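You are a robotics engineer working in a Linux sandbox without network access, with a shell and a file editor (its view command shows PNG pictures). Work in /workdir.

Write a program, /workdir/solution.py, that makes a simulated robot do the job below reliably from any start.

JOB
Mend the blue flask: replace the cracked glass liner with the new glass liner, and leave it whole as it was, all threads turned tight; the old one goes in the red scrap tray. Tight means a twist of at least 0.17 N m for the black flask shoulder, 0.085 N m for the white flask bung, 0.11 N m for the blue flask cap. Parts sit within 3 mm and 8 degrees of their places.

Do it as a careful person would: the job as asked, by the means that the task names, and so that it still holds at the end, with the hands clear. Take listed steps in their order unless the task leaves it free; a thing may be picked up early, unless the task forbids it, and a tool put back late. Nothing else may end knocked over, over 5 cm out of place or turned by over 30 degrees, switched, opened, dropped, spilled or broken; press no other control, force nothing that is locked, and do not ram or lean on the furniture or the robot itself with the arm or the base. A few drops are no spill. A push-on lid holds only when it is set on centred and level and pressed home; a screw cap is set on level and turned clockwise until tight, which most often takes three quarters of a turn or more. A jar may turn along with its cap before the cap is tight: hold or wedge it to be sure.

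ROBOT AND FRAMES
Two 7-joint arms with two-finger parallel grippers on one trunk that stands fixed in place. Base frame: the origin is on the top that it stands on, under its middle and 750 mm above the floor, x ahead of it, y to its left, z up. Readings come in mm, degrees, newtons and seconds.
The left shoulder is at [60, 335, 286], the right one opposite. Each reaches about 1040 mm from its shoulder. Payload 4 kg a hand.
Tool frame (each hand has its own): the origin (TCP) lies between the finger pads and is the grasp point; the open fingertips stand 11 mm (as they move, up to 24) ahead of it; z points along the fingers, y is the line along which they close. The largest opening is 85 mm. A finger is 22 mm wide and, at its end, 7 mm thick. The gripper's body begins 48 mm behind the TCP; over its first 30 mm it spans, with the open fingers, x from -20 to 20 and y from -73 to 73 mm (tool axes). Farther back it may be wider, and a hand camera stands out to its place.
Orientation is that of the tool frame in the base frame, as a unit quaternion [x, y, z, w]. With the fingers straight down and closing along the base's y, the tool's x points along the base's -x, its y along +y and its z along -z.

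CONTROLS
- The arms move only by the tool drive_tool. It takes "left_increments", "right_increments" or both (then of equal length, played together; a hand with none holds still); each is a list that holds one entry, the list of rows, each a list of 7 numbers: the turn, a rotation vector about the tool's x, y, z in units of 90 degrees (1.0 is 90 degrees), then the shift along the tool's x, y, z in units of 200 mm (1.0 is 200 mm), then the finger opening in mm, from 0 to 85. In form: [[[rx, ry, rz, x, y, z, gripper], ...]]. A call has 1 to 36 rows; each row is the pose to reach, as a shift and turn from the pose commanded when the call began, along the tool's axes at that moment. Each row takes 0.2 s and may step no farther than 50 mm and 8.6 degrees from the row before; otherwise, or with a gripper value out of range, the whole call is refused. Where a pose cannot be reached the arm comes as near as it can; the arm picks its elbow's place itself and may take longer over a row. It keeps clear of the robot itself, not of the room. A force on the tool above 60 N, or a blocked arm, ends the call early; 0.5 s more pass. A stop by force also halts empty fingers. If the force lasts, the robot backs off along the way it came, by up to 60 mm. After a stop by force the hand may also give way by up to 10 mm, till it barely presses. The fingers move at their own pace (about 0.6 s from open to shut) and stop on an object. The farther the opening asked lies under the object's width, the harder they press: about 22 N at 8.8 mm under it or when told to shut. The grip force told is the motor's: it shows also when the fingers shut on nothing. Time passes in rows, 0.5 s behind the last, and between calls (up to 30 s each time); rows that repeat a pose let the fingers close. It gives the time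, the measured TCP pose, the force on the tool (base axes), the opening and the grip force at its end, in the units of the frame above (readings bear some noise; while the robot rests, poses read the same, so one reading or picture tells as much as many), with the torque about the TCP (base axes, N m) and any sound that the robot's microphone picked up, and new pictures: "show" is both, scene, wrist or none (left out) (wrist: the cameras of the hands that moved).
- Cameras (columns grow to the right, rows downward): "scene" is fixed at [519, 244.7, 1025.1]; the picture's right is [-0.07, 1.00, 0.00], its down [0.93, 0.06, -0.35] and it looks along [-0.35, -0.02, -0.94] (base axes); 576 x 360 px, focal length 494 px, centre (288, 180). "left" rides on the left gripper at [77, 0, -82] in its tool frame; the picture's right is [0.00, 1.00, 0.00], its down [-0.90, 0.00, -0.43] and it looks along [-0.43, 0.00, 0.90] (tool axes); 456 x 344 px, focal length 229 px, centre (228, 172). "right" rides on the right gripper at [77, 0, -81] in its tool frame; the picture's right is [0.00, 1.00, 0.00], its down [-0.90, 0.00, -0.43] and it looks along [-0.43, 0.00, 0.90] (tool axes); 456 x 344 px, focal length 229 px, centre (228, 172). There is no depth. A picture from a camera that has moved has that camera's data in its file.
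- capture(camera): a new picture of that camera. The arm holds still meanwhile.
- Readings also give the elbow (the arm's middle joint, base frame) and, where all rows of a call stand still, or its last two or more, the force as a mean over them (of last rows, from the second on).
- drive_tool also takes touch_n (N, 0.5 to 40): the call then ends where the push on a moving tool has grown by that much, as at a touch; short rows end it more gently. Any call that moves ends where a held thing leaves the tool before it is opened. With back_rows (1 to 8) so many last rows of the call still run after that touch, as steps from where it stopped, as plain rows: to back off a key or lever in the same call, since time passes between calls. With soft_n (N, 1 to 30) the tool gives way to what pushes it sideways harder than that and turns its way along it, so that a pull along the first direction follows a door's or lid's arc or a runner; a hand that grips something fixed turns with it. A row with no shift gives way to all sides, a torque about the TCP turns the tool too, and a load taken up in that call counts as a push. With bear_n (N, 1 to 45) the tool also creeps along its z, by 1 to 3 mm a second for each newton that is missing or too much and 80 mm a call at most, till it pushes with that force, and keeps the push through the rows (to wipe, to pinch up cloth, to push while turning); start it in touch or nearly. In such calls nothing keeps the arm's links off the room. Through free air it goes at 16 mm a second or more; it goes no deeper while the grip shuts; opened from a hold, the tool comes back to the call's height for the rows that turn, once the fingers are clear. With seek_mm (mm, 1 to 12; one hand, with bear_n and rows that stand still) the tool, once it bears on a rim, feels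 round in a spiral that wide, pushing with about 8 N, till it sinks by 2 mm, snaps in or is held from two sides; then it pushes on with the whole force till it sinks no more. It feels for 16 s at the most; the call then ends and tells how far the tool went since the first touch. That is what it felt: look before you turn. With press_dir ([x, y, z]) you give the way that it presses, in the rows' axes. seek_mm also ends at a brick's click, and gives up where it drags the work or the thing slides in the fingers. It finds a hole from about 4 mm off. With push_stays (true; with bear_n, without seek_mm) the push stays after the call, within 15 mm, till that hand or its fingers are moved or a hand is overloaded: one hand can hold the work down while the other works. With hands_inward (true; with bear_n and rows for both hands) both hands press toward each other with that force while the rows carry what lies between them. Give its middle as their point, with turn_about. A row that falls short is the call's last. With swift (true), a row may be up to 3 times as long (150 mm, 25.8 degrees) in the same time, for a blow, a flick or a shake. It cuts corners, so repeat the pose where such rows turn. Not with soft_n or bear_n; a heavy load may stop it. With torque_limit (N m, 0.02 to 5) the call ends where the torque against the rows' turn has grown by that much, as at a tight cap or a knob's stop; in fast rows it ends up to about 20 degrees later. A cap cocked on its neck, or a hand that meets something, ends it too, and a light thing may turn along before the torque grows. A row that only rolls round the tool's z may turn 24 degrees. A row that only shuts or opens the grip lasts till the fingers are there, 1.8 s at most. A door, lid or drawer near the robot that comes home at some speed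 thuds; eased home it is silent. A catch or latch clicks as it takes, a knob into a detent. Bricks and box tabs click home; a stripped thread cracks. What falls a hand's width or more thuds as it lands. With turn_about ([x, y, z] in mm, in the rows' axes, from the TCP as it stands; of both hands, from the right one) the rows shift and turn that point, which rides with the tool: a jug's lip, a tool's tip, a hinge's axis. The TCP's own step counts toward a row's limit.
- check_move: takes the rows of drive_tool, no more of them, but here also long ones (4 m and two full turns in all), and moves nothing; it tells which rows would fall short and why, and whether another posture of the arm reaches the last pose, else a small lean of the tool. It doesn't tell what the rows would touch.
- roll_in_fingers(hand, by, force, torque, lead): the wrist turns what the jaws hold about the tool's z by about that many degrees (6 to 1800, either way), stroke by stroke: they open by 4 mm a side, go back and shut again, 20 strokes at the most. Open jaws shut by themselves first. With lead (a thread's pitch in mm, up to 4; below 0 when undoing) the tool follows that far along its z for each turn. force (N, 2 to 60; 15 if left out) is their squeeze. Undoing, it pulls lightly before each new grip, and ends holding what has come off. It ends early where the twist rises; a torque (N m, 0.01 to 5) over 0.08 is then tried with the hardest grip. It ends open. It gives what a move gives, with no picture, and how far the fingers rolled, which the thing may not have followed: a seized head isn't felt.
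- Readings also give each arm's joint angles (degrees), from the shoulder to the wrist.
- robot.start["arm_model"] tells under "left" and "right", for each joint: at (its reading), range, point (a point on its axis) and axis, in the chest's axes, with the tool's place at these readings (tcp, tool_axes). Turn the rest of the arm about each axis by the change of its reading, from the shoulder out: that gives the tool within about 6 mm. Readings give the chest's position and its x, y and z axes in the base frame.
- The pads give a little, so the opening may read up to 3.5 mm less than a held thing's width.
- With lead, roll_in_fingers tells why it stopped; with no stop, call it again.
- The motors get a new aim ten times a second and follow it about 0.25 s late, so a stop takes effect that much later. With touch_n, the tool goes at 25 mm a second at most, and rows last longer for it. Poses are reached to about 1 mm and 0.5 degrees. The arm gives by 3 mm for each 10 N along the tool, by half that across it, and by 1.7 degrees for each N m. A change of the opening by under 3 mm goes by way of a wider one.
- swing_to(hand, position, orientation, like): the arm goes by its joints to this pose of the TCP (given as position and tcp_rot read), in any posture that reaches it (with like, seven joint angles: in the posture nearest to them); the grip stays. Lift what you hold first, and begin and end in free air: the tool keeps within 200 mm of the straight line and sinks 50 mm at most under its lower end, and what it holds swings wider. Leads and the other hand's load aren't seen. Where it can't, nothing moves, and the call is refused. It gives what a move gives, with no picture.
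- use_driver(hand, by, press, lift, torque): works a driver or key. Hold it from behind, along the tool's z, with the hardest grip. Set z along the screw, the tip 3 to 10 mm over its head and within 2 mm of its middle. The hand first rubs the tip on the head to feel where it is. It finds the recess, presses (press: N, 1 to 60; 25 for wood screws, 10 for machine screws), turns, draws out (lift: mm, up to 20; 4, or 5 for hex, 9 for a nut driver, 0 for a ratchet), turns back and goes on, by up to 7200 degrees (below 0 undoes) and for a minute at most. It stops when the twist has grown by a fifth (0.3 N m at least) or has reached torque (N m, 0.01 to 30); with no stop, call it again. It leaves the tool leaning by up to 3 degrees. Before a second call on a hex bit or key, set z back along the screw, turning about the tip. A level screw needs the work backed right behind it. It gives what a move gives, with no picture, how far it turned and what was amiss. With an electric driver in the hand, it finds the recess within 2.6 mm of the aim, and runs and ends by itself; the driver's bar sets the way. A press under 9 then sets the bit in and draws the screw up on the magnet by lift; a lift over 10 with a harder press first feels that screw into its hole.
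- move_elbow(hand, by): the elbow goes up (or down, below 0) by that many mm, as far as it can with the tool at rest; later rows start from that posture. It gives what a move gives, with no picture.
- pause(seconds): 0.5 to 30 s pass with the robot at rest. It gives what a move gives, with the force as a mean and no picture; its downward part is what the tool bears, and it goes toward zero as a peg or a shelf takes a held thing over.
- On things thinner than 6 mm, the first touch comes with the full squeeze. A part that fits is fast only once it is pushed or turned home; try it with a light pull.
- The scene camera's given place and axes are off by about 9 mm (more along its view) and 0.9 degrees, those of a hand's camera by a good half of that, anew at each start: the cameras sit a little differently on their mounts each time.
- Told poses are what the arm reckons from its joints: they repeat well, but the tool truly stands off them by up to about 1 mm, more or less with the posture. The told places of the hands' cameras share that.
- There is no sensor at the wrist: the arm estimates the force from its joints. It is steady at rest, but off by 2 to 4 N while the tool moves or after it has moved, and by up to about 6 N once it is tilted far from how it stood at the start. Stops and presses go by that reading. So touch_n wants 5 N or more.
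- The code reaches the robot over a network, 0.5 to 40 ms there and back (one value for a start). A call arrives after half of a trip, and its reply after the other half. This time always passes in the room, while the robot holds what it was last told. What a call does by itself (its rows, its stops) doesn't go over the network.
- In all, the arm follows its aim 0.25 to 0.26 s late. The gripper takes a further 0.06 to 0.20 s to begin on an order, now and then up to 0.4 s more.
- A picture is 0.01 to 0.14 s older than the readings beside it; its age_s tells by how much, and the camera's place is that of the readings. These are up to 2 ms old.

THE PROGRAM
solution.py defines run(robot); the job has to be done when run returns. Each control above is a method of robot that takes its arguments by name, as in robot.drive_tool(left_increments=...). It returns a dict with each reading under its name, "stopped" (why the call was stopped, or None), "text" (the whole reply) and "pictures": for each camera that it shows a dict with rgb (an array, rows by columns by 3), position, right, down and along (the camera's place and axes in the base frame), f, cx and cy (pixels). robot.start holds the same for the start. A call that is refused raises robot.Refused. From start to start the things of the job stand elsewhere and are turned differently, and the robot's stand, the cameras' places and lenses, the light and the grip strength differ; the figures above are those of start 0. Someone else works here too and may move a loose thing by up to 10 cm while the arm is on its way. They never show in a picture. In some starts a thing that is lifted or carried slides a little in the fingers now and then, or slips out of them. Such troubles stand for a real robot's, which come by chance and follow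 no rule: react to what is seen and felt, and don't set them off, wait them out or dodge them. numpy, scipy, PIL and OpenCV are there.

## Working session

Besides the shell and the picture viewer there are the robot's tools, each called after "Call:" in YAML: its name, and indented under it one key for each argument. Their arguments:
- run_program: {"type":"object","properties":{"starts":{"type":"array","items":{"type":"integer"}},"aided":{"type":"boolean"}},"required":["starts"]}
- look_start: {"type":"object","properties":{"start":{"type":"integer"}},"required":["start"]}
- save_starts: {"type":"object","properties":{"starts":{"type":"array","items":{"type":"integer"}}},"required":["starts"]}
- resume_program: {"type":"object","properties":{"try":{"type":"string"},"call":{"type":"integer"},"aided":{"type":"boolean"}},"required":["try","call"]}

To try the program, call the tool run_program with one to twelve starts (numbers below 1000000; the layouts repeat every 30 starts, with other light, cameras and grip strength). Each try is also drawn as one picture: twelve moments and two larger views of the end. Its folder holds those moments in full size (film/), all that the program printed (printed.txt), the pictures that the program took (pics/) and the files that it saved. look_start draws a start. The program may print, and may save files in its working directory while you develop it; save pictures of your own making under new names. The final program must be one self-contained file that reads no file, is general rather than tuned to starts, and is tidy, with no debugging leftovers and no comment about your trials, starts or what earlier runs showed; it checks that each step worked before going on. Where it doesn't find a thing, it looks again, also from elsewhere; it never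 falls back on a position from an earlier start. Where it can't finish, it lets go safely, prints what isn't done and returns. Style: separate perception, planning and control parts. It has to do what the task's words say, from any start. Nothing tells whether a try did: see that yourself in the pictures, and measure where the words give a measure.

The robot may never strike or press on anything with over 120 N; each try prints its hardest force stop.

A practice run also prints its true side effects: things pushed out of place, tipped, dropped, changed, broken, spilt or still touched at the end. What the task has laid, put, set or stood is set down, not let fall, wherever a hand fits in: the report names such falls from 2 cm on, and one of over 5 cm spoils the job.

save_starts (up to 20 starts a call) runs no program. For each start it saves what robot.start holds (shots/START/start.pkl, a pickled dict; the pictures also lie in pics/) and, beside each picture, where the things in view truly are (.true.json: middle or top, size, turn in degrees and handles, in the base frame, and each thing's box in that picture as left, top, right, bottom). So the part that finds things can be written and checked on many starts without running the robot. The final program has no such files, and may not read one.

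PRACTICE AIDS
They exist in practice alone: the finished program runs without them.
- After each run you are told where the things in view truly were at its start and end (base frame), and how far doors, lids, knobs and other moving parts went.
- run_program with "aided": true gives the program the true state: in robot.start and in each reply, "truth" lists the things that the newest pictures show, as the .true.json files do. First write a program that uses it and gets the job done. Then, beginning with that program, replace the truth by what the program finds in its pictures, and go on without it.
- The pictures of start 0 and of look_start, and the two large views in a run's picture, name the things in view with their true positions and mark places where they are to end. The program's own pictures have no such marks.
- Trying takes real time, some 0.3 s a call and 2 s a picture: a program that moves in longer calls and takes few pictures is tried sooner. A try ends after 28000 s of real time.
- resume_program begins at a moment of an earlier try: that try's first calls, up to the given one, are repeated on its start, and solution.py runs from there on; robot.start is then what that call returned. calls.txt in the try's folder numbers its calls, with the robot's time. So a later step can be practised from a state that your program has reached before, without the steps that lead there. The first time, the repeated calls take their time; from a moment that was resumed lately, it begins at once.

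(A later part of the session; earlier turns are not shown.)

View /workdir/view/m0.png

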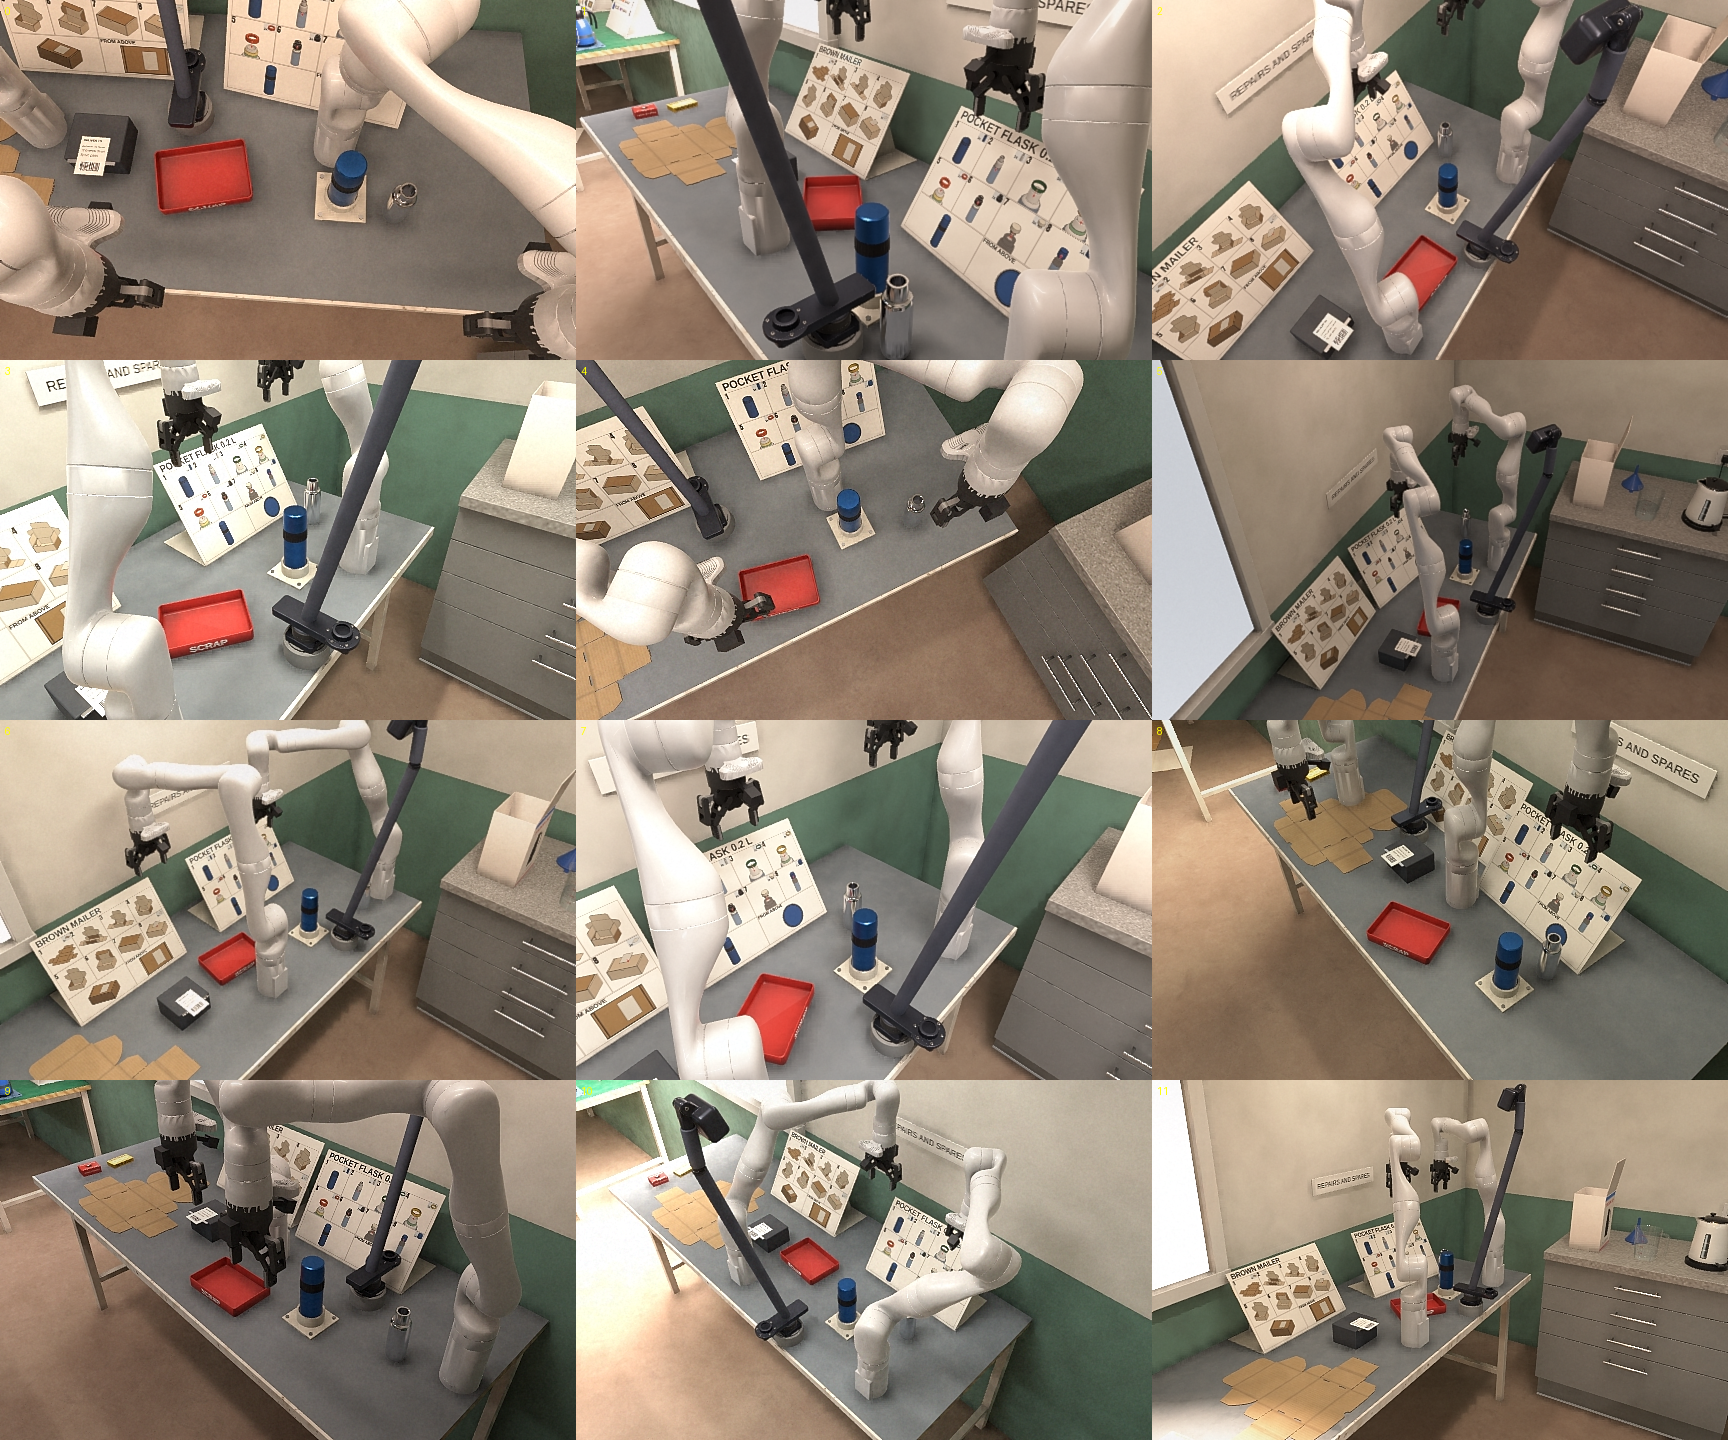

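View /workdir/view/m1.png

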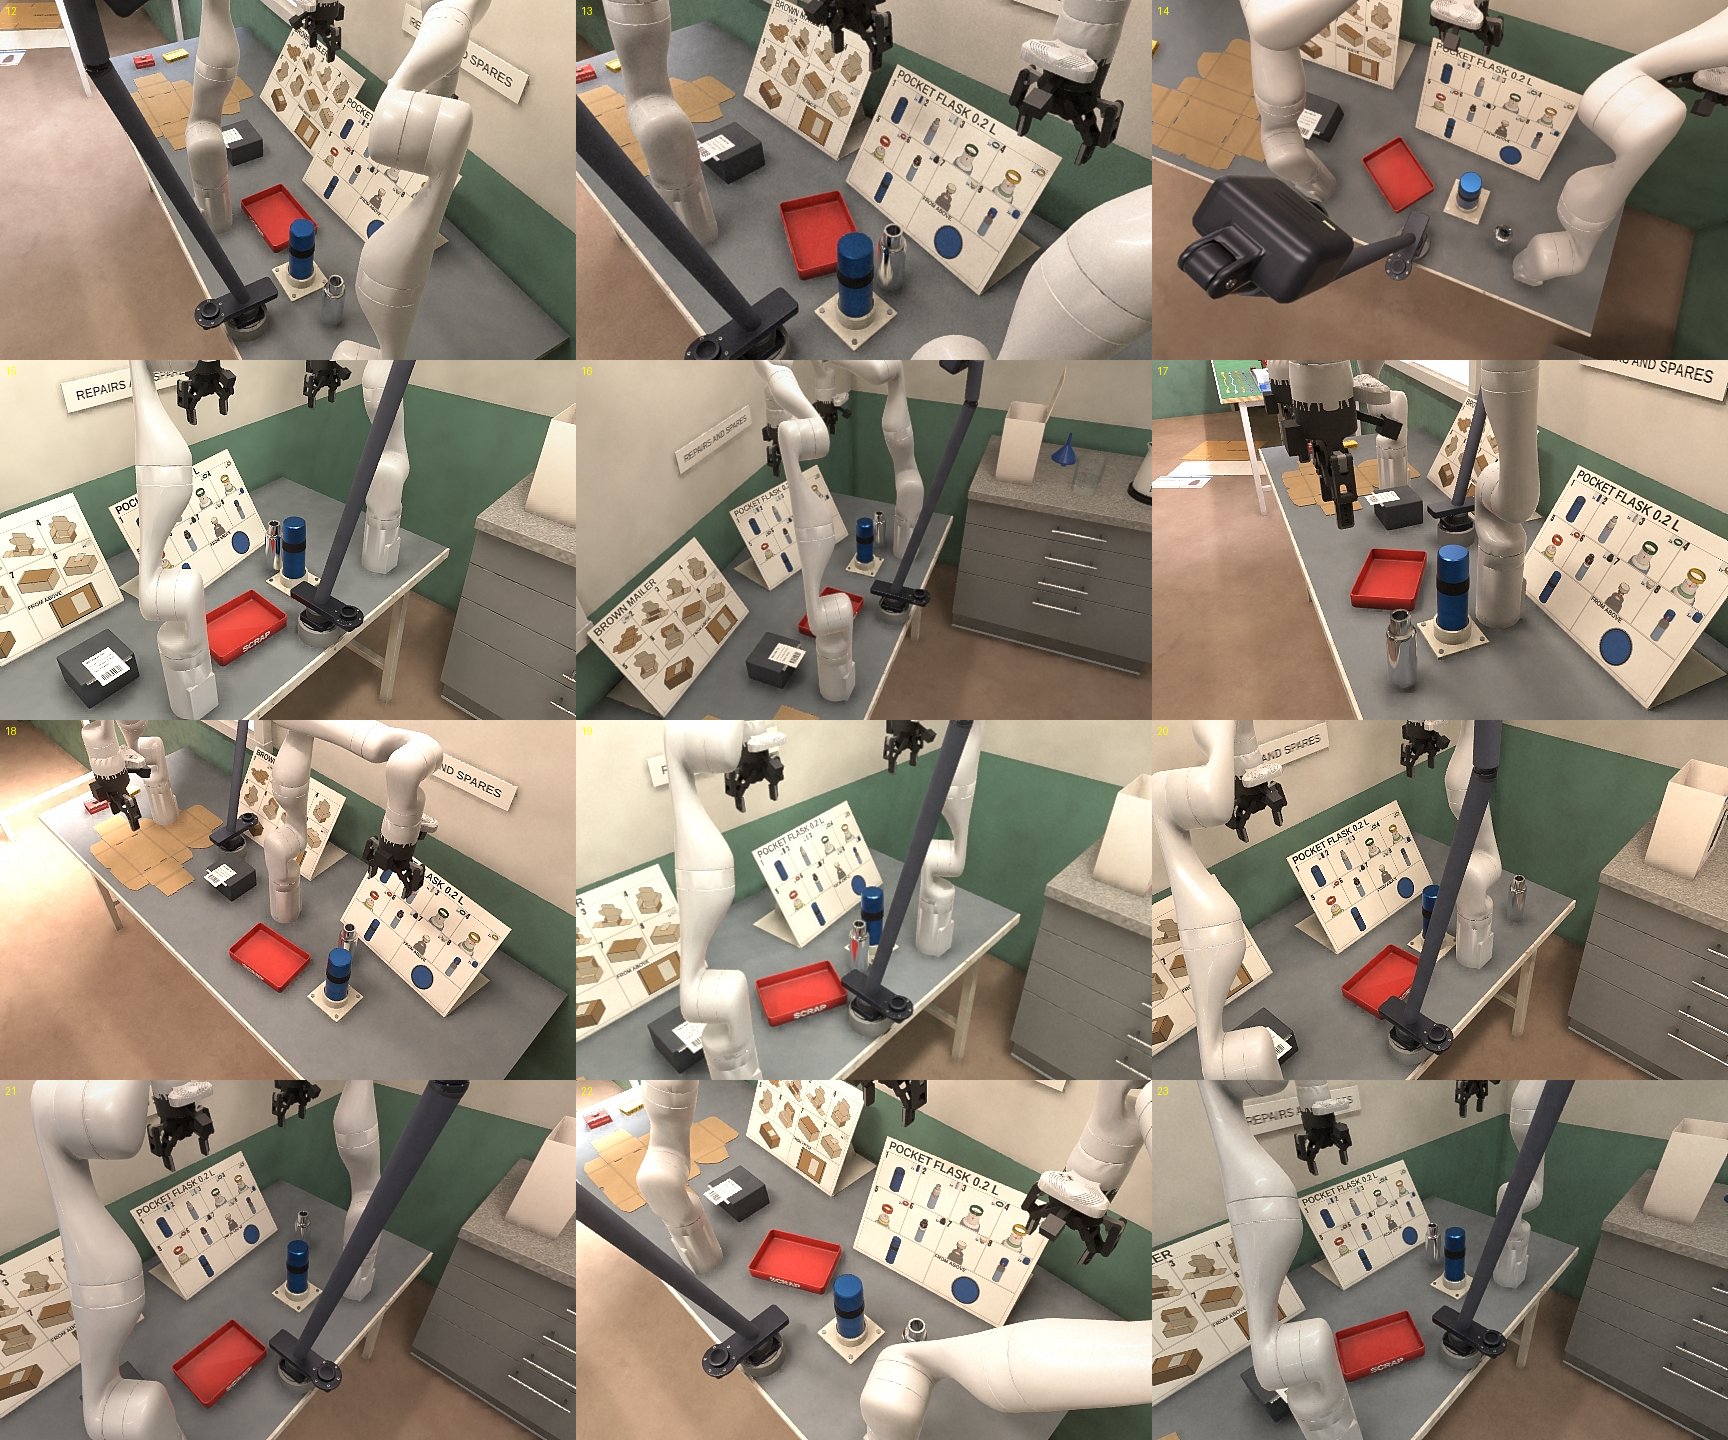

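View /workdir/view/m2.png

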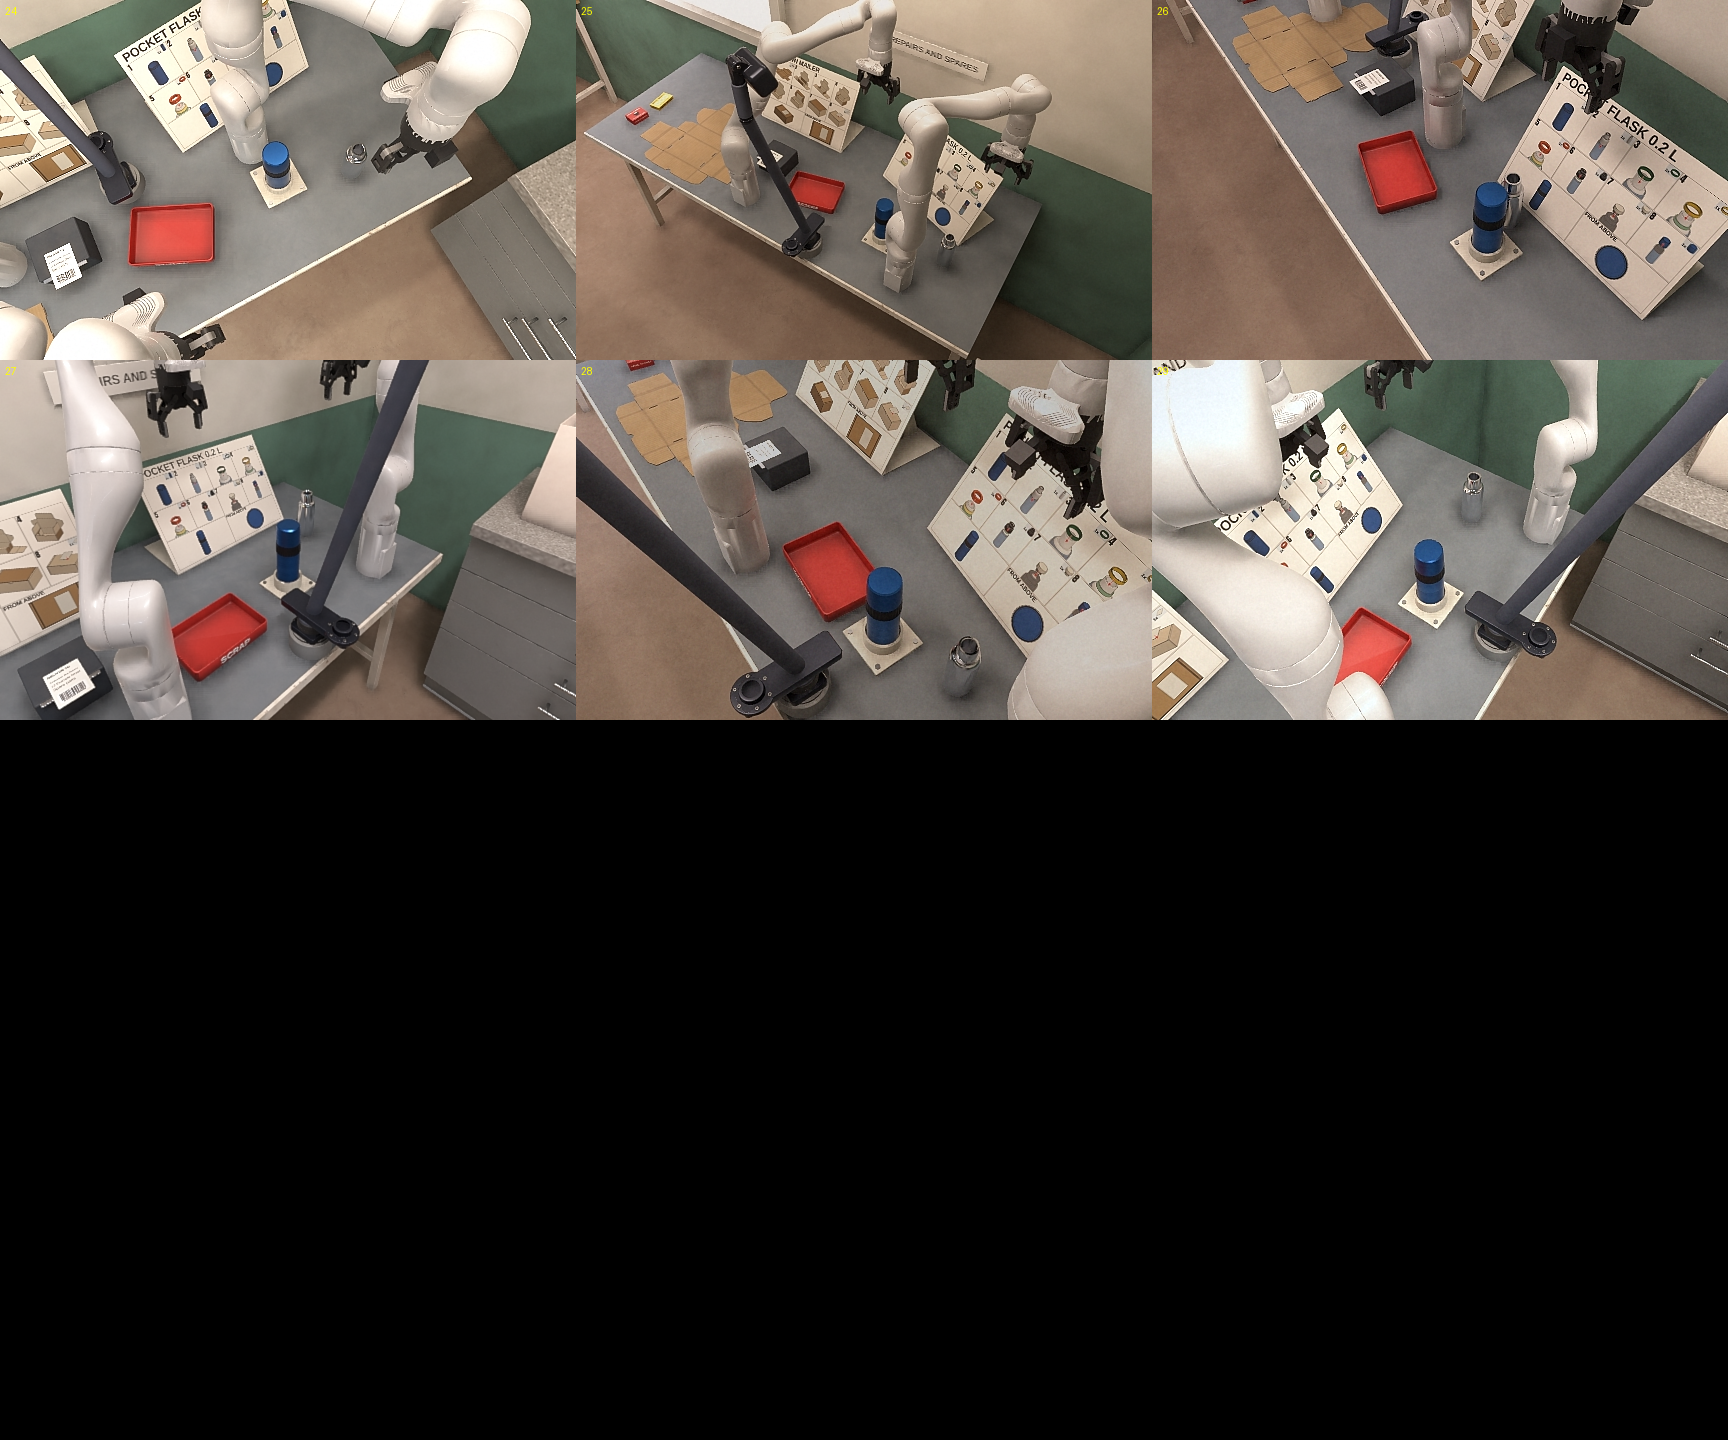

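```bash
cd /workdir; cat > tools/base.py <<'EOF'
import math, pickle
import numpy as np
from scipy.spatial.transform import Rotation as Rot
from PIL import Image
DOWN = np.diag([-1.0, 1.0, -1.0])
def rz(d): return Rot.from_euler('z', d, degrees=True).as_matrix()
def down(yaw=0, pitch=0):
    return rz(yaw) @ Rot.from_euler('y', -pitch, degrees=True).as_matrix() @ DOWN
class Arm:
    def __init__(s, robot, hand):
        s.robot, s.hand, s.r = robot, hand, robot.start
        s.grip = min(85.0, s.r[hand+'_grip_width'])
    @property
    def p(s): return np.array(s.r[s.hand+'_position'], float)
    @property
    def R(s): return Rot.from_quat(s.r[s.hand+'_tcp_rot']).as_matrix()
    def log(s, tag):
        r, h = s.r, s.hand
        yaw = math.degrees(math.atan2(-s.R[1,0], -s.R[0,0]))
        print(f"[{r['time']:.1f}] {tag} {h} p={r[h+'_position']} yaw={yaw:.1f} F={r[h+'_wrist_force']} T={r[h+'_wrist_torque']} w={r[h+'_grip_width']} g={r[h+'_grasp_force']} q={r[h+'_joint angles']} stop={r['stopped']}")
        keys = ('time','left_','right_','chest','pictures')
        extra = [l for l in r['text'].splitlines() if not l.startswith(keys)]
        if extra: print('    >>', ' | '.join(extra))
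    def rows(s, p, R, step=40, turn=8, grip=None, hold=0):
        g = s.grip if grip is None else grip
        d = s.R.T @ (np.asarray(p, float) - s.p)
        w = Rot.from_matrix(s.R.T @ R).as_rotvec(degrees=True)
        n = max(1, math.ceil(np.linalg.norm(d)/step), math.ceil(np.linalg.norm(w)/turn))
        rows = [[*(w*k/n/90), *(d*k/n/200), g] for k in range(1, n+1)]
        return [[float(v) for v in r] for r in rows + [rows[-1]]*hold]
    def drive(s, rows, tag='drive', **kw):
        s.r = s.robot.drive_tool(**{s.hand+'_increments': [rows]}, **kw)
        s.grip = rows[-1][6]
        s.log(tag); return s.r
    def move(s, p, R=None, step=40, turn=8, grip=None, hold=0, **kw):
        R = s.R if R is None else R
        while True:
            rows = s.rows(p, R, step, turn, grip, hold)
            s.drive(rows[:36], 'move', **kw)
            if len(rows) <= 36 or s.r['stopped']: return s.r
    def setgrip(s, g, n=1):
        return s.drive([[0,0,0,0,0,0,float(g)]]*n, 'grip')
    def roll(s, **kw):
        s.r = s.robot.roll_in_fingers(hand=s.hand, **kw); s.log(f'roll {kw}'); return s.r
    def snap(s, name=None, cam=None):
        r = s.robot.capture(camera=cam or s.hand)
        if r.get('truth'):
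            for t in r['truth']:
                if any(k in t['name'] for k in ('ring','seal','liner','flask','gasket')): print('      ', {k:v for k,v in t.items() if k!='box'})
        return r['pictures'][cam or s.hand]
EOF
cat > tools/e1.py <<'EOF'
def run(robot):
    print(robot.start.keys())
    a = Arm(robot, 'right')
    a.move([330,-230,400], down(0,0))
    a.move([360,-115,300], down(0,25))
    r = robot.capture(camera='right'); print(r.keys()); print(r['text']); print(r.get('truth'))
    a.move([400,-215,260], down(0,20)); a.snap()
    a.move([400,-115,260], down(0,20)); a.snap()
    a.move([400,-15,260], down(0,20)); a.snap()
    a.move([360,-15,200], down(0,20)); a.snap()
    a.move([360,-115,200], down(0,20)); a.snap()
    a.move([360,-215,200], down(0,20)); a.snap()
    a.move([300,-215,330], down(0,0))
    a.move([175,-100,300], down(0,0)); a.snap()
    a.move([175,-100,240], down(0,0)); a.snap()
EOF
cat tools/base.py tools/e1.py > solution.py
```

```text
(no output)
```

Call:
run_program:
  starts: [22]
  aided: true

```text
start 22: the program ran to its end; ended at 14 s after 20 calls; force stops 0; side effects: none; picture: runs/004_start22/film.png
truly, at the start (base frame, mm): new glass liner middle [223.0, -239.0, 75.0], turned -40.0 degrees; black flask shoulder middle [175.0, -100.0, 146.0], turned -90.0 degrees; blue flask cap middle [175.0, -100.0, 171.0], turned -90.0 degrees; scrap tray top [215.0, 142.0, 4.0], turned -63.0 degrees; flask leaflet middle [481.0, -115.0, 133.0], turned -81.0 degrees; blue flask case middle [175.0, -100.0, 69.0], turned -90.0 degrees
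truly, at the end (base frame, mm): new glass liner middle [223.0, -239.0, 75.0], turned -40.0 degrees; black flask shoulder middle [175.0, -100.0, 146.0], turned -90.0 degrees; blue flask cap middle [175.0, -100.0, 171.0], turned -90.0 degrees; scrap tray top [215.0, 142.0, 4.0], turned -63.0 degrees; blue flask case middle [175.0, -100.0, 69.0], turned -90.0 degrees; flask leaflet middle [481.0, -115.0, 133.0], turned -81.0 degrees; red scrap tray middle [215.0, 142.0, 18.0], turned -63.0 degrees
eaflet', 'centre': [481.0, -115.0, 133.0], 'size': [420.0, 193.0, 265.0], 'yaw': -81.0, 'tilt': 0, 'foot_top_z': [0.0, 265.0]}
       {'name': 'blue flask case', 'centre': [175.0, -100.0, 69.0], 'size': [60.0, 60.0, 122.0], 'yaw': -90.0, 'tilt': 0, 'foot_top_z': [8.0, 130.0]}
[11.0] move right p=[299.3, -213.9, 330.3] yaw=-0.2 F=[0.4, -0.5, -2.3] T=[0.04, -0.01, 0.04] w=85.1 g=0.1 q=[114.3, -25.3, 60.3, 109.3, 22.3, 83.9, 120.8] stop=None
    >> right joints allow a turn about the tool's z of: [320.0, -100.0]
[12.6] move right p=[174.5, -100.0, 299.1] yaw=-0.3 F=[0.4, -1.0, -0.4] T=[0.18, 0.14, 0.15] w=85.1 g=0.0 q=[121.8, -10.9, 49.5, 114.3, 8.6, 73.6, 104.4] stop=None
    >> right joints allow a turn about the tool's z of: [290.0, -120.0]
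       {'name': 'new glass liner', 'centre': [223.0, -239.0, 75.0], 'size': [53.0, 53.0, 150.0], 'yaw': -40.0, 'tilt': 0, 'foot_top_z': [0.0, 150.0]}
       {'name': 'black flask shoulder', 'centre': [175.0, -100.0, 146.0], 'size': [64.0, 64.0, 52.0], 'yaw': -90.0, 'tilt': 0, 'foot_top_z': [120.0, 173.0]}
       {'name': 'blue flask cap', 'centre': [175.0, -100.0, 171.0], 'size': [60.0, 60.0, 48.0], 'yaw': -90.0, 'tilt': 0, 'foot_top_z': [147.0, 195.0]}
       {'name': 'blue flask case', 'centre': [175.0, -100.0, 69.0], 'size': [60.0, 60.0, 122.0], 'yaw': -90.0, 'tilt': 0, 'foot_top_z': [8.0, 130.0]}
       {'name': 'flask leaflet', 'centre': [481.0, -115.0, 133.0], 'size': [420.0, 193.0, 265.0], 'yaw': -81.0, 'tilt': 0, 'foot_top_z': [0.0, 265.0]}
[13.7] move right p=[175.3, -99.9, 240.4] yaw=0.3 F=[0.8, -0.3, 0.0] T=[0.0, 0.14, 0.21] w=85.1 g=0.0 q=[120.4, -6.1, 53.6, 123.4, 5.6, 60.1, 110.4] stop=None
    >> right joints allow a turn about the tool's z of: [290.0, -120.0]
       {'name': 'new glass liner', 'centre': [223.0, -239.0, 75.0], 'size': [53.0, 53.0, 150.0], 'yaw': -40.0, 'tilt': 0, 'foot_top_z': [0.0, 150.0]}
       {'name': 'black flask shoulder', 'centre': [175.0, -100.0, 146.0], 'size': [64.0, 64.0, 52.0], 'yaw': -90.0, 'tilt': 0, 'foot_top_z': [120.0, 173.0]}
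       {'name': 'blue flask cap', 'centre': [175.0, -100.0, 171.0], 'size': [60.0, 60.0, 48.0], 'yaw': -90.0, 'tilt': 0, 'foot_top_z': [147.0, 195.0]}
       {'name': 'blue flask case', 'centre': [175.0, -100.0, 69.0], 'size': [60.0, 60.0, 122.0], 'yaw': -90.0, 'tilt': 0, 'foot_top_z': [8.0, 130.0]}
       {'name': 'flask leaflet', 'centre': [481.0, -115.0, 133.0], 'size': [420.0, 193.0, 265.0], 'yaw': -81.0, 'tilt': 0, 'foot_top_z': [0.0, 265.0]}
```

```bash
cd /workdir; ls runs/004_start22 runs/004_start22/pics; head -c 3500 runs/004_start22/printed.txt; cat > tools/mont.py <<'EOF'
import sys
from PIL import Image, ImageDraw
# usage: mont.py out cols scale [crop=x0,y0,x1,y1] files...
out, cols, sc = sys.argv[1], int(sys.argv[2]), float(sys.argv[3]); fs = sys.argv[4:]
crop=None
if fs[0].startswith('crop='): crop=tuple(map(int,fs[0][5:].split(','))); fs=fs[1:]
ims=[]
for f in fs:
    im=Image.open(f).convert('RGB')
    if crop: im=im.crop(crop)
    im=im.resize((int(im.width*sc),int(im.height*sc)),Image.LANCZOS)
    ImageDraw.Draw(im).text((3,3),'/'.join(f.split('/')[-3::2]),fill=(255,255,0)); ims.append(im)
w=max(i.width for i in ims); h=max(i.height for i in ims)
M=Image.new('RGB',(w*cols,h*((len(ims)+cols-1)//cols)))
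for i,im in enumerate(ims): M.paste(im,((i%cols)*w,(i//cols)*h))
M.save(out)
EOF
python3 tools/mont.py view/a.png 3 1.3 $(ls runs/004_start22/pics/*right.png | tail -9)
```

```text
runs/004_start22:
calls.txt
film
film.png
pics
printed.txt
solution.py

runs/004_start22/pics:
000_left.json
000_left.png
000_right.json
000_right.png
000_scene.json
000_scene.png
003_right.json
003_right.png
005_right.json
005_right.png
008_right.json
008_right.png
010_right.json
010_right.png
012_right.json
012_right.png
014_right.json
014_right.png
016_right.json
016_right.png
020_right.json
020_right.png
022_right.json
022_right.png
dict_keys(['stopped', 'text', 'time', 'left_position', 'left_tcp_rot', 'left_wrist_force', 'left_wrist_torque', 'left_grip_width', 'left_grasp_force', 'left_joint angles', 'left_elbow', 'right_position', 'right_tcp_rot', 'right_wrist_force', 'right_wrist_torque', 'right_grip_width', 'right_grasp_force', 'right_joint angles', 'right_elbow', 'chest position', 'chest axes', 'truth', 'pictures', 'arm_model'])
[1.7] move right p=[330.1, -229.7, 399.7] yaw=0.1 F=[0.1, -1.5, 0.5] T=[0.13, -0.03, 0.08] w=85.1 g=0.0 q=[115.6, -24.3, 63.6, 94.4, 21.9, 96.4, 128.5] stop=None
    >> right joints allow a turn about the tool's z of: [330.0, -80.0]
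[3.1] move right p=[359.4, -115.9, 299.9] yaw=0.0 F=[0.0, 1.2, -1.0] T=[-0.43, -0.01, 0.09] w=85.1 g=0.1 q=[114.4, -6.7, 58.2, 116.9, 32.0, 56.2, 108.5] stop=None
    >> right joints allow a turn about the tool's z of: [290.0, -110.0]
dict_keys(['stopped', 'text', 'taken', 'truth', 'pictures'])
taken
[{'name': 'new glass liner', 'centre': [223.0, -239.0, 75.0], 'size': [53.0, 53.0, 150.0], 'yaw': -40.0, 'tilt': 0, 'foot_top_z': [0.0, 150.0]}, {'name': 'black flask shoulder', 'centre': [175.0, -100.0, 146.0], 'size': [64.0, 64.0, 52.0], 'yaw': -90.0, 'tilt': 0, 'foot_top_z': [120.0, 173.0]}, {'name': 'blue flask cap', 'centre': [175.0, -100.0, 171.0], 'size': [60.0, 60.0, 48.0], 'yaw': -90.0, 'tilt': 0, 'foot_top_z': [147.0, 195.0]}, {'name': 'scrap tray', 'top': [215.0, 142.0, 4.0], 'size': [194.0, 134.0], 'yaw': -63.0}, {'name': 'flask leaflet', 'centre': [481.0, -115.0, 133.0], 'size': [420.0, 193.0, 265.0], 'yaw': -81.0, 'tilt': 0, 'foot_top_z': [0.0, 265.0]}, {'name': 'blue flask case', 'centre': [175.0, -100.0, 69.0], 'size': [60.0, 60.0, 122.0], 'yaw': -90.0, 'tilt': 0, 'foot_top_z': [8.0, 130.0]}, {'name': 'red scrap tray', 'centre': [215.0, 142.0, 18.0], 'size': [200.0, 140.0, 35.0], 'yaw': -63.0, 'tilt': 0, 'foot_top_z': [0.0, 35.0]}]
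[4.2] move right p=[400.0, -214.4, 259.2] yaw=-0.1 F=[-0.6, 0.0, -0.1] T=[-0.2, 0.13, 0.34] w=85.1 g=0.1 q=[112.3, -16.4, 72.8, 123.1, 36.7, 50.7, 121.1] stop=None
    >> right joints allow a turn about the tool's z of: [320.0, -100.0]
       {'name': 'new glass liner', 'centre': [223.0, -239.0, 75.0], 'size': [53.0, 53.0, 150.0], 'yaw': -40.0, 'tilt': 0, 'foot_top_z': [0.0, 150.0]}
       {'name': 'black flask shoulder', 'centre': [175.0, -100.0, 146.0], 'size': [64.0, 64.0, 52.0], 'yaw': -90.0, 'tilt': 0, 'foot_top_z': [120.0, 173.0]}
       {'name': 'blue flask cap', 'centre': [175.0, -100.0, 171.0], 'size': [60.0, 60.0, 48.0], 'yaw': -90.0, 'tilt': 0, 'foot_top_z': [147.0, 195.0]}
       {'name': 'flask leaflet', 'centre': [481.0, -115.0, 133.0], 'size': [420.0, 193.0, 265.0], 'yaw': -81.0, 'tilt': 0, 'foot_top_z': [0.0, 265.0]}
       {'name': 'blue flask case', 'centre': [175.0, -100.0, 69.0], 'size': [60.0, 60.0, 122.0], 'yaw': -90.0, 'tilt': 0, 'foot_top_z': [8.0, 130.0]}
[5.5] move right p=[400.4, -115.2, 260.5] yaw=-0.1 F=[0.1, 0.2, -1.5] T=[-0.14, -0.11, 0.23] w=85.1 g=0.1 q=[155.9, -16.2, 102.2, 114.4, 39.0, 55.7, 107.6] stop=None
    >> right joints allow a turn about the tool's z of: [290.0, -100.0]
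       {'name': 'new glass liner', 'centre': [223.0, -239.0, 75.0], 'size': [53.0, 53.0, 150.0], 'yaw': -40.0, 'tilt': 0, 'foot_top_z': [0.0, 150.0]}
       {'name': 'black flask shoulder', 'centre': [175.0, -100.0, 146.0], 'size': [64.0, 64.0, 52.0], 'yaw': -90.0, 'tilt': 0, 'foot_top_z': [120.0, 173.0]}
       {'name': 'blue flask cap', 'centre': [175.0, -1
```

View /workdir/view/a.png

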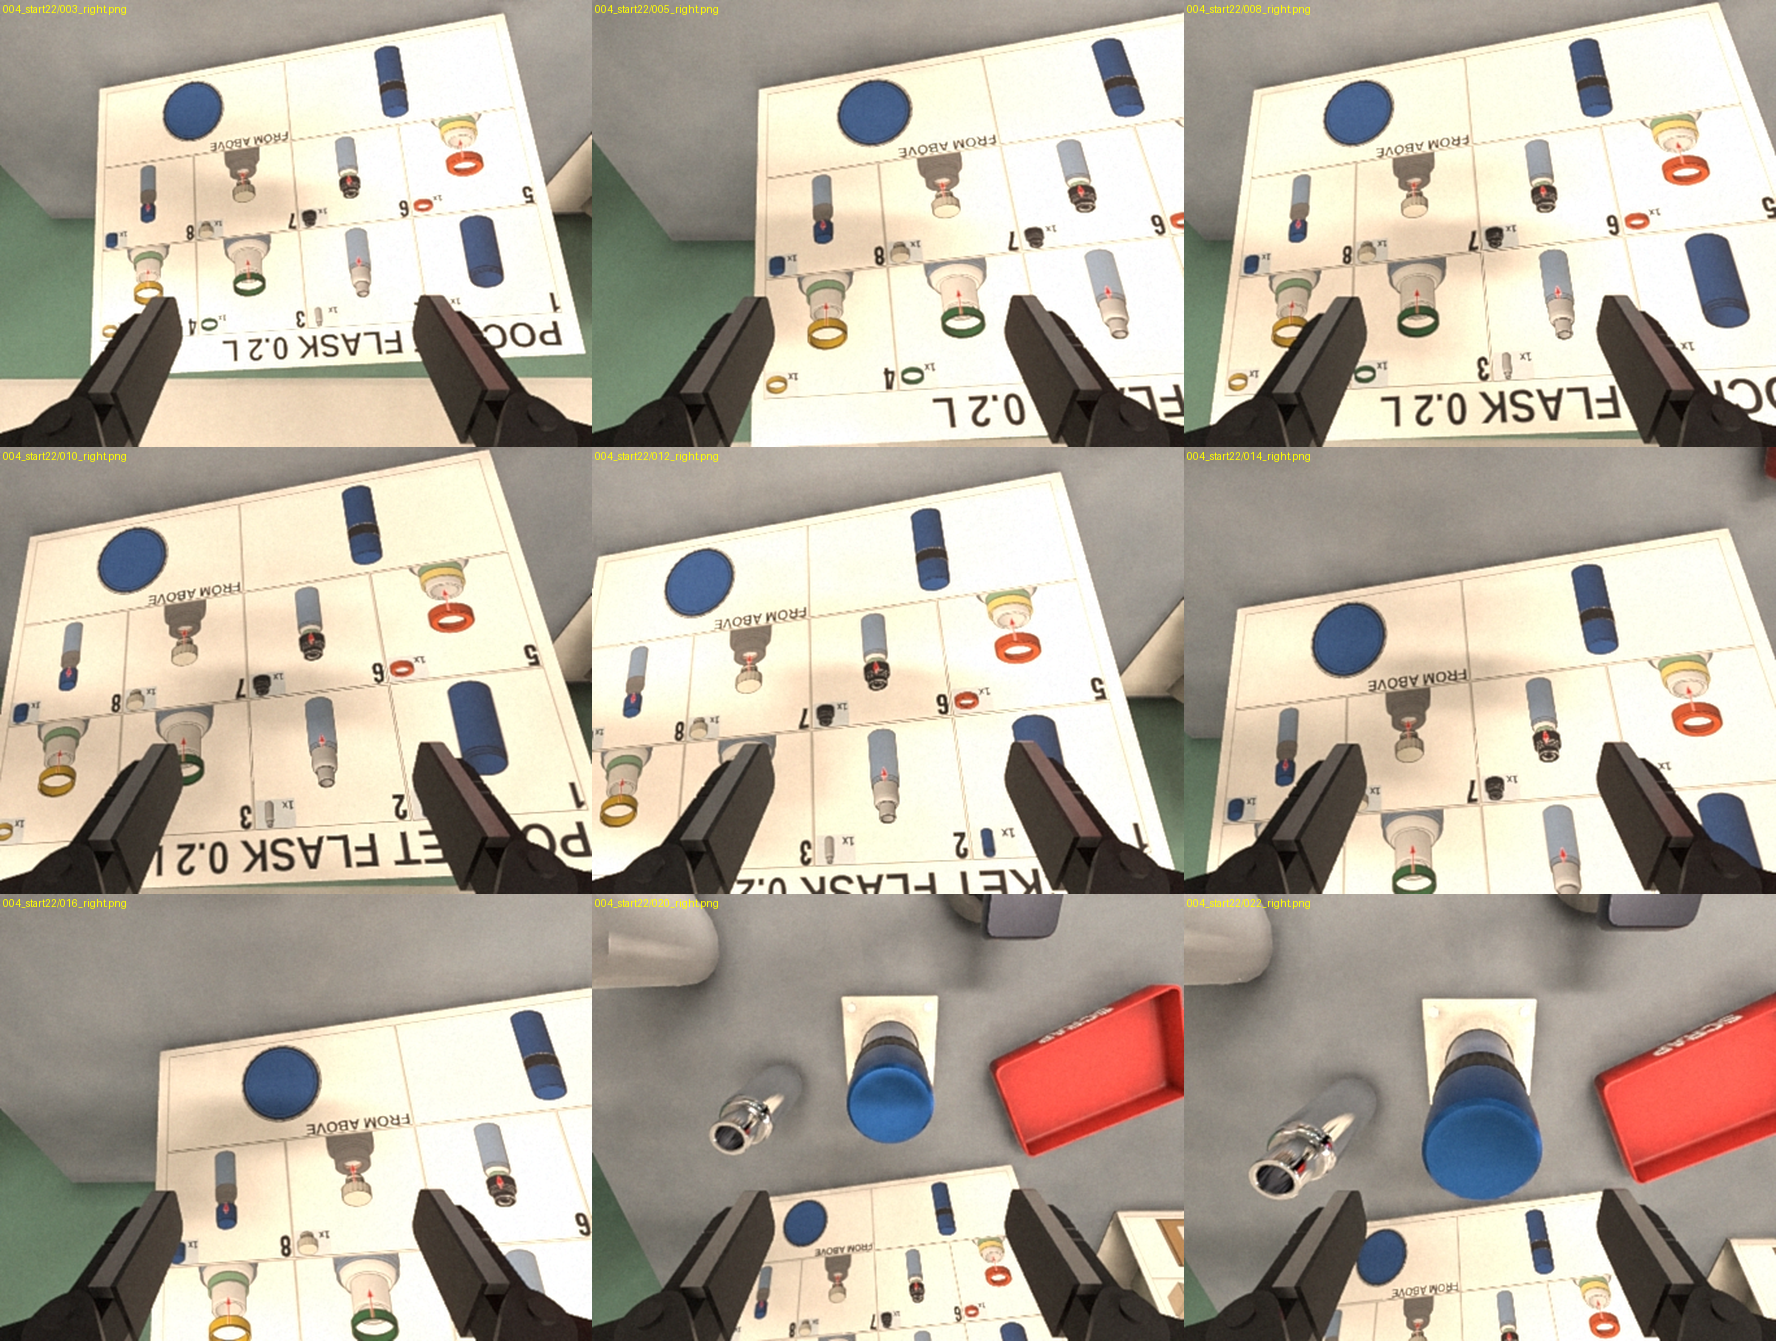

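```bash
cd /workdir; python3 -c "
from PIL import Image
a=Image.open('runs/004_start22/pics/008_right.png').rotate(180).crop((0,20,456,280)).resize((1596,910),Image.LANCZOS); a.save('view/a.png')"
python3 - <<'EOF'
import re
s=open('/workdir/tools/base.py').read()
s=s.replace("""                if any(k in t['name'] for k in ('ring','seal','liner','flask','gasket')): print('      ', {k:v for k,v in t.items() if k!='box'})""",
"""                key = str({k:v for k,v in t.items() if k!='box'})
                if SEEN.get(t['name']) != key and 'leaflet' not in t['name']:
                    SEEN[t['name']] = key; print('      ', ' '.join(str(v) for k,v in t.items() if k!='box'))""")
s=s.replace("class Arm:","SEEN = {}\nclass Arm:")
s=s.replace("if not l.startswith(keys)]","if not l.startswith(keys) and 'joints allow' not in l]")
s=s.replace(""" q={r[h+'_joint angles']}""",""" q7={r[h+'_joint angles'][6]}""")
open('/workdir/tools/base.py','w').write(s)
EOF
cat > tools/e2.py <<'EOF'
def run(robot):
    a = Arm(robot, 'right')
    a.move([300,-215,330], down(0,0))
    a.move([175,-100,260], down(0,0)); a.snap()
    a.move([175,-100,178], down(0,0), step=25); a.snap()
    a.roll(by=-720, force=25, lead=-3)
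    a.snap(); a.snap(cam='scene')
    a.move([175,-100,260], step=15); a.snap(); a.snap(cam='scene')
EOF
cat tools/base.py tools/e2.py > solution.py
```

```text
(no output)
```

View /workdir/view/a.png

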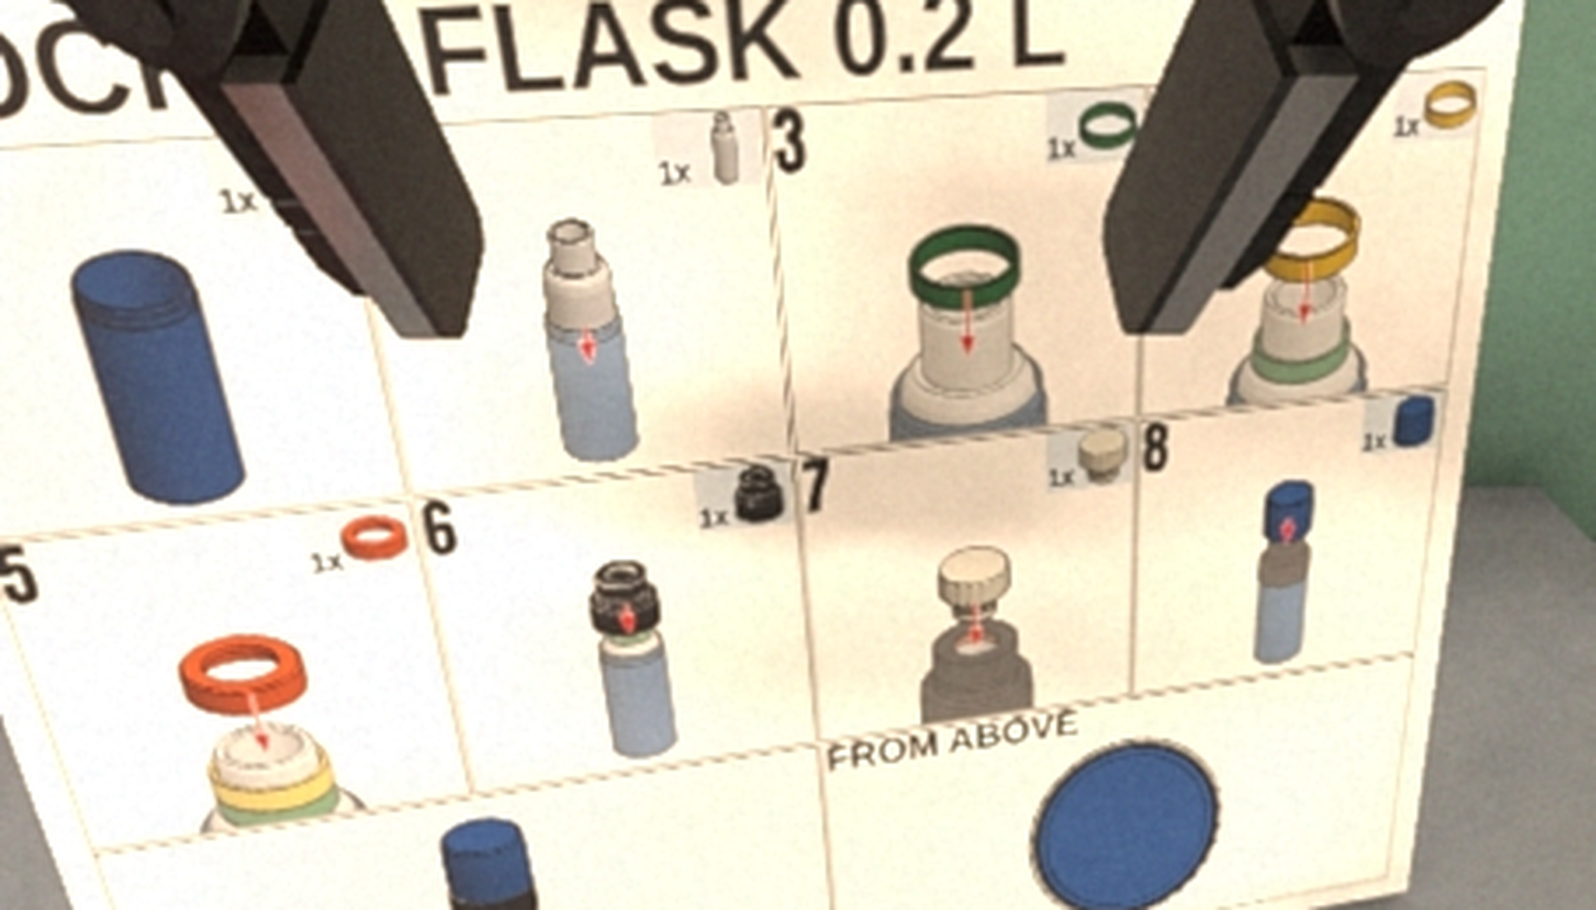

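Call:
run_program:
  starts: [22]
  aided: true

```text
start 22: the program ran to its end; ended at 43 s after 11 calls; force stops 0; side effects: none; picture: runs/005_start22/film.png
truly, at the start (base frame, mm): new glass liner middle [223.0, -239.0, 75.0], turned -40.0 degrees; black flask shoulder middle [175.0, -100.0, 146.0], turned -90.0 degrees; blue flask cap middle [175.0, -100.0, 171.0], turned -90.0 degrees; scrap tray top [215.0, 142.0, 4.0], turned -63.0 degrees; flask leaflet middle [481.0, -115.0, 133.0], turned -81.0 degrees; blue flask case middle [175.0, -100.0, 69.0], turned -90.0 degrees
truly, at the end (base frame, mm): new glass liner middle [223.0, -239.0, 75.0], turned -40.0 degrees; black flask shoulder middle [175.0, -99.0, 146.0], turned -62.0 degrees; blue flask cap middle [175.0, -99.0, 171.0], turned -62.0 degrees; scrap tray top [215.0, 142.0, 4.0], turned -63.0 degrees; blue flask case middle [175.0, -99.0, 69.0], turned -62.0 degrees; flask leaflet middle [481.0, -115.0, 133.0], turned -81.0 degrees; red scrap tray middle [215.0, 142.0, 18.0], turned -63.0 degrees
[1.7] move right p=[299.8, -215.4, 329.4] yaw=0.1 F=[0.2, -1.5, 0.6] T=[0.13, 0.01, 0.08] w=85.1 g=0.0 q7=122.1 stop=None
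[3.2] move right p=[175.2, -98.8, 260.6] yaw=0.1 F=[0.9, -0.1, -0.4] T=[-0.25, 0.2, 0.17] w=85.1 g=0.1 q7=107.9 stop=None
       new glass liner [223.0, -239.0, 75.0] [53.0, 53.0, 150.0] -40.0 0 [0.0, 150.0]
       black flask shoulder [175.0, -100.0, 146.0] [64.0, 64.0, 52.0] -90.0 0 [120.0, 173.0]
       blue flask cap [175.0, -100.0, 171.0] [60.0, 60.0, 48.0] -90.0 0 [147.0, 195.0]
       scrap tray [215.0, 142.0, 4.0] [194.0, 134.0] -63.0
       blue flask case [175.0, -100.0, 69.0] [60.0, 60.0, 122.0] -90.0 0 [8.0, 130.0]
       red scrap tray [215.0, 142.0, 18.0] [200.0, 140.0, 35.0] -63.0 0 [0.0, 35.0]
[4.5] move right p=[174.7, -99.5, 177.8] yaw=-0.5 F=[0.2, -1.7, -0.9] T=[0.2, -0.07, 0.17] w=85.1 g=0.1 q7=126.1 stop=None
[41.3] roll {'by': -720, 'force': 25, 'lead': -3} right p=[177.0, -102.1, 184.9] yaw=29.8 F=[0.3, -0.9, -3.5] T=[0.23, -0.02, 0.06] w=60.0 g=23.4 q7=151.0 stop=it has come off its thread and is still held
    >> fingers rolled: -390.0 | strokes: 3 | stopped: it has come off its thread and is still held
       black flask shoulder [176.0, -102.0, 151.0] [64.0, 64.0, 52.0] -62.0 1 [124.0, 179.0]
       blue flask cap [176.0, -102.0, 176.0] [60.0, 60.0, 48.0] -62.0 1 [152.0, 201.0]
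       blue flask case [175.0, -100.0, 74.0] [60.0, 60.0, 122.0] -62.0 1 [12.0, 136.0]
[43.0] move right p=[175.3, -99.5, 261.4] yaw=29.8 F=[-0.7, 0.6, -0.5] T=[0.08, -0.29, 0.17] w=84.9 g=0.1 q7=146.5 stop=None
       black flask shoulder [175.0, -99.0, 146.0] [64.0, 64.0, 52.0] -62.0 0 [120.0, 173.0]
       blue flask cap [175.0, -99.0, 171.0] [60.0, 60.0, 48.0] -62.0 0 [147.0, 195.0]
       blue flask case [175.0, -99.0, 69.0] [60.0, 60.0, 122.0] -62.0 0 [8.0, 130.0]
```

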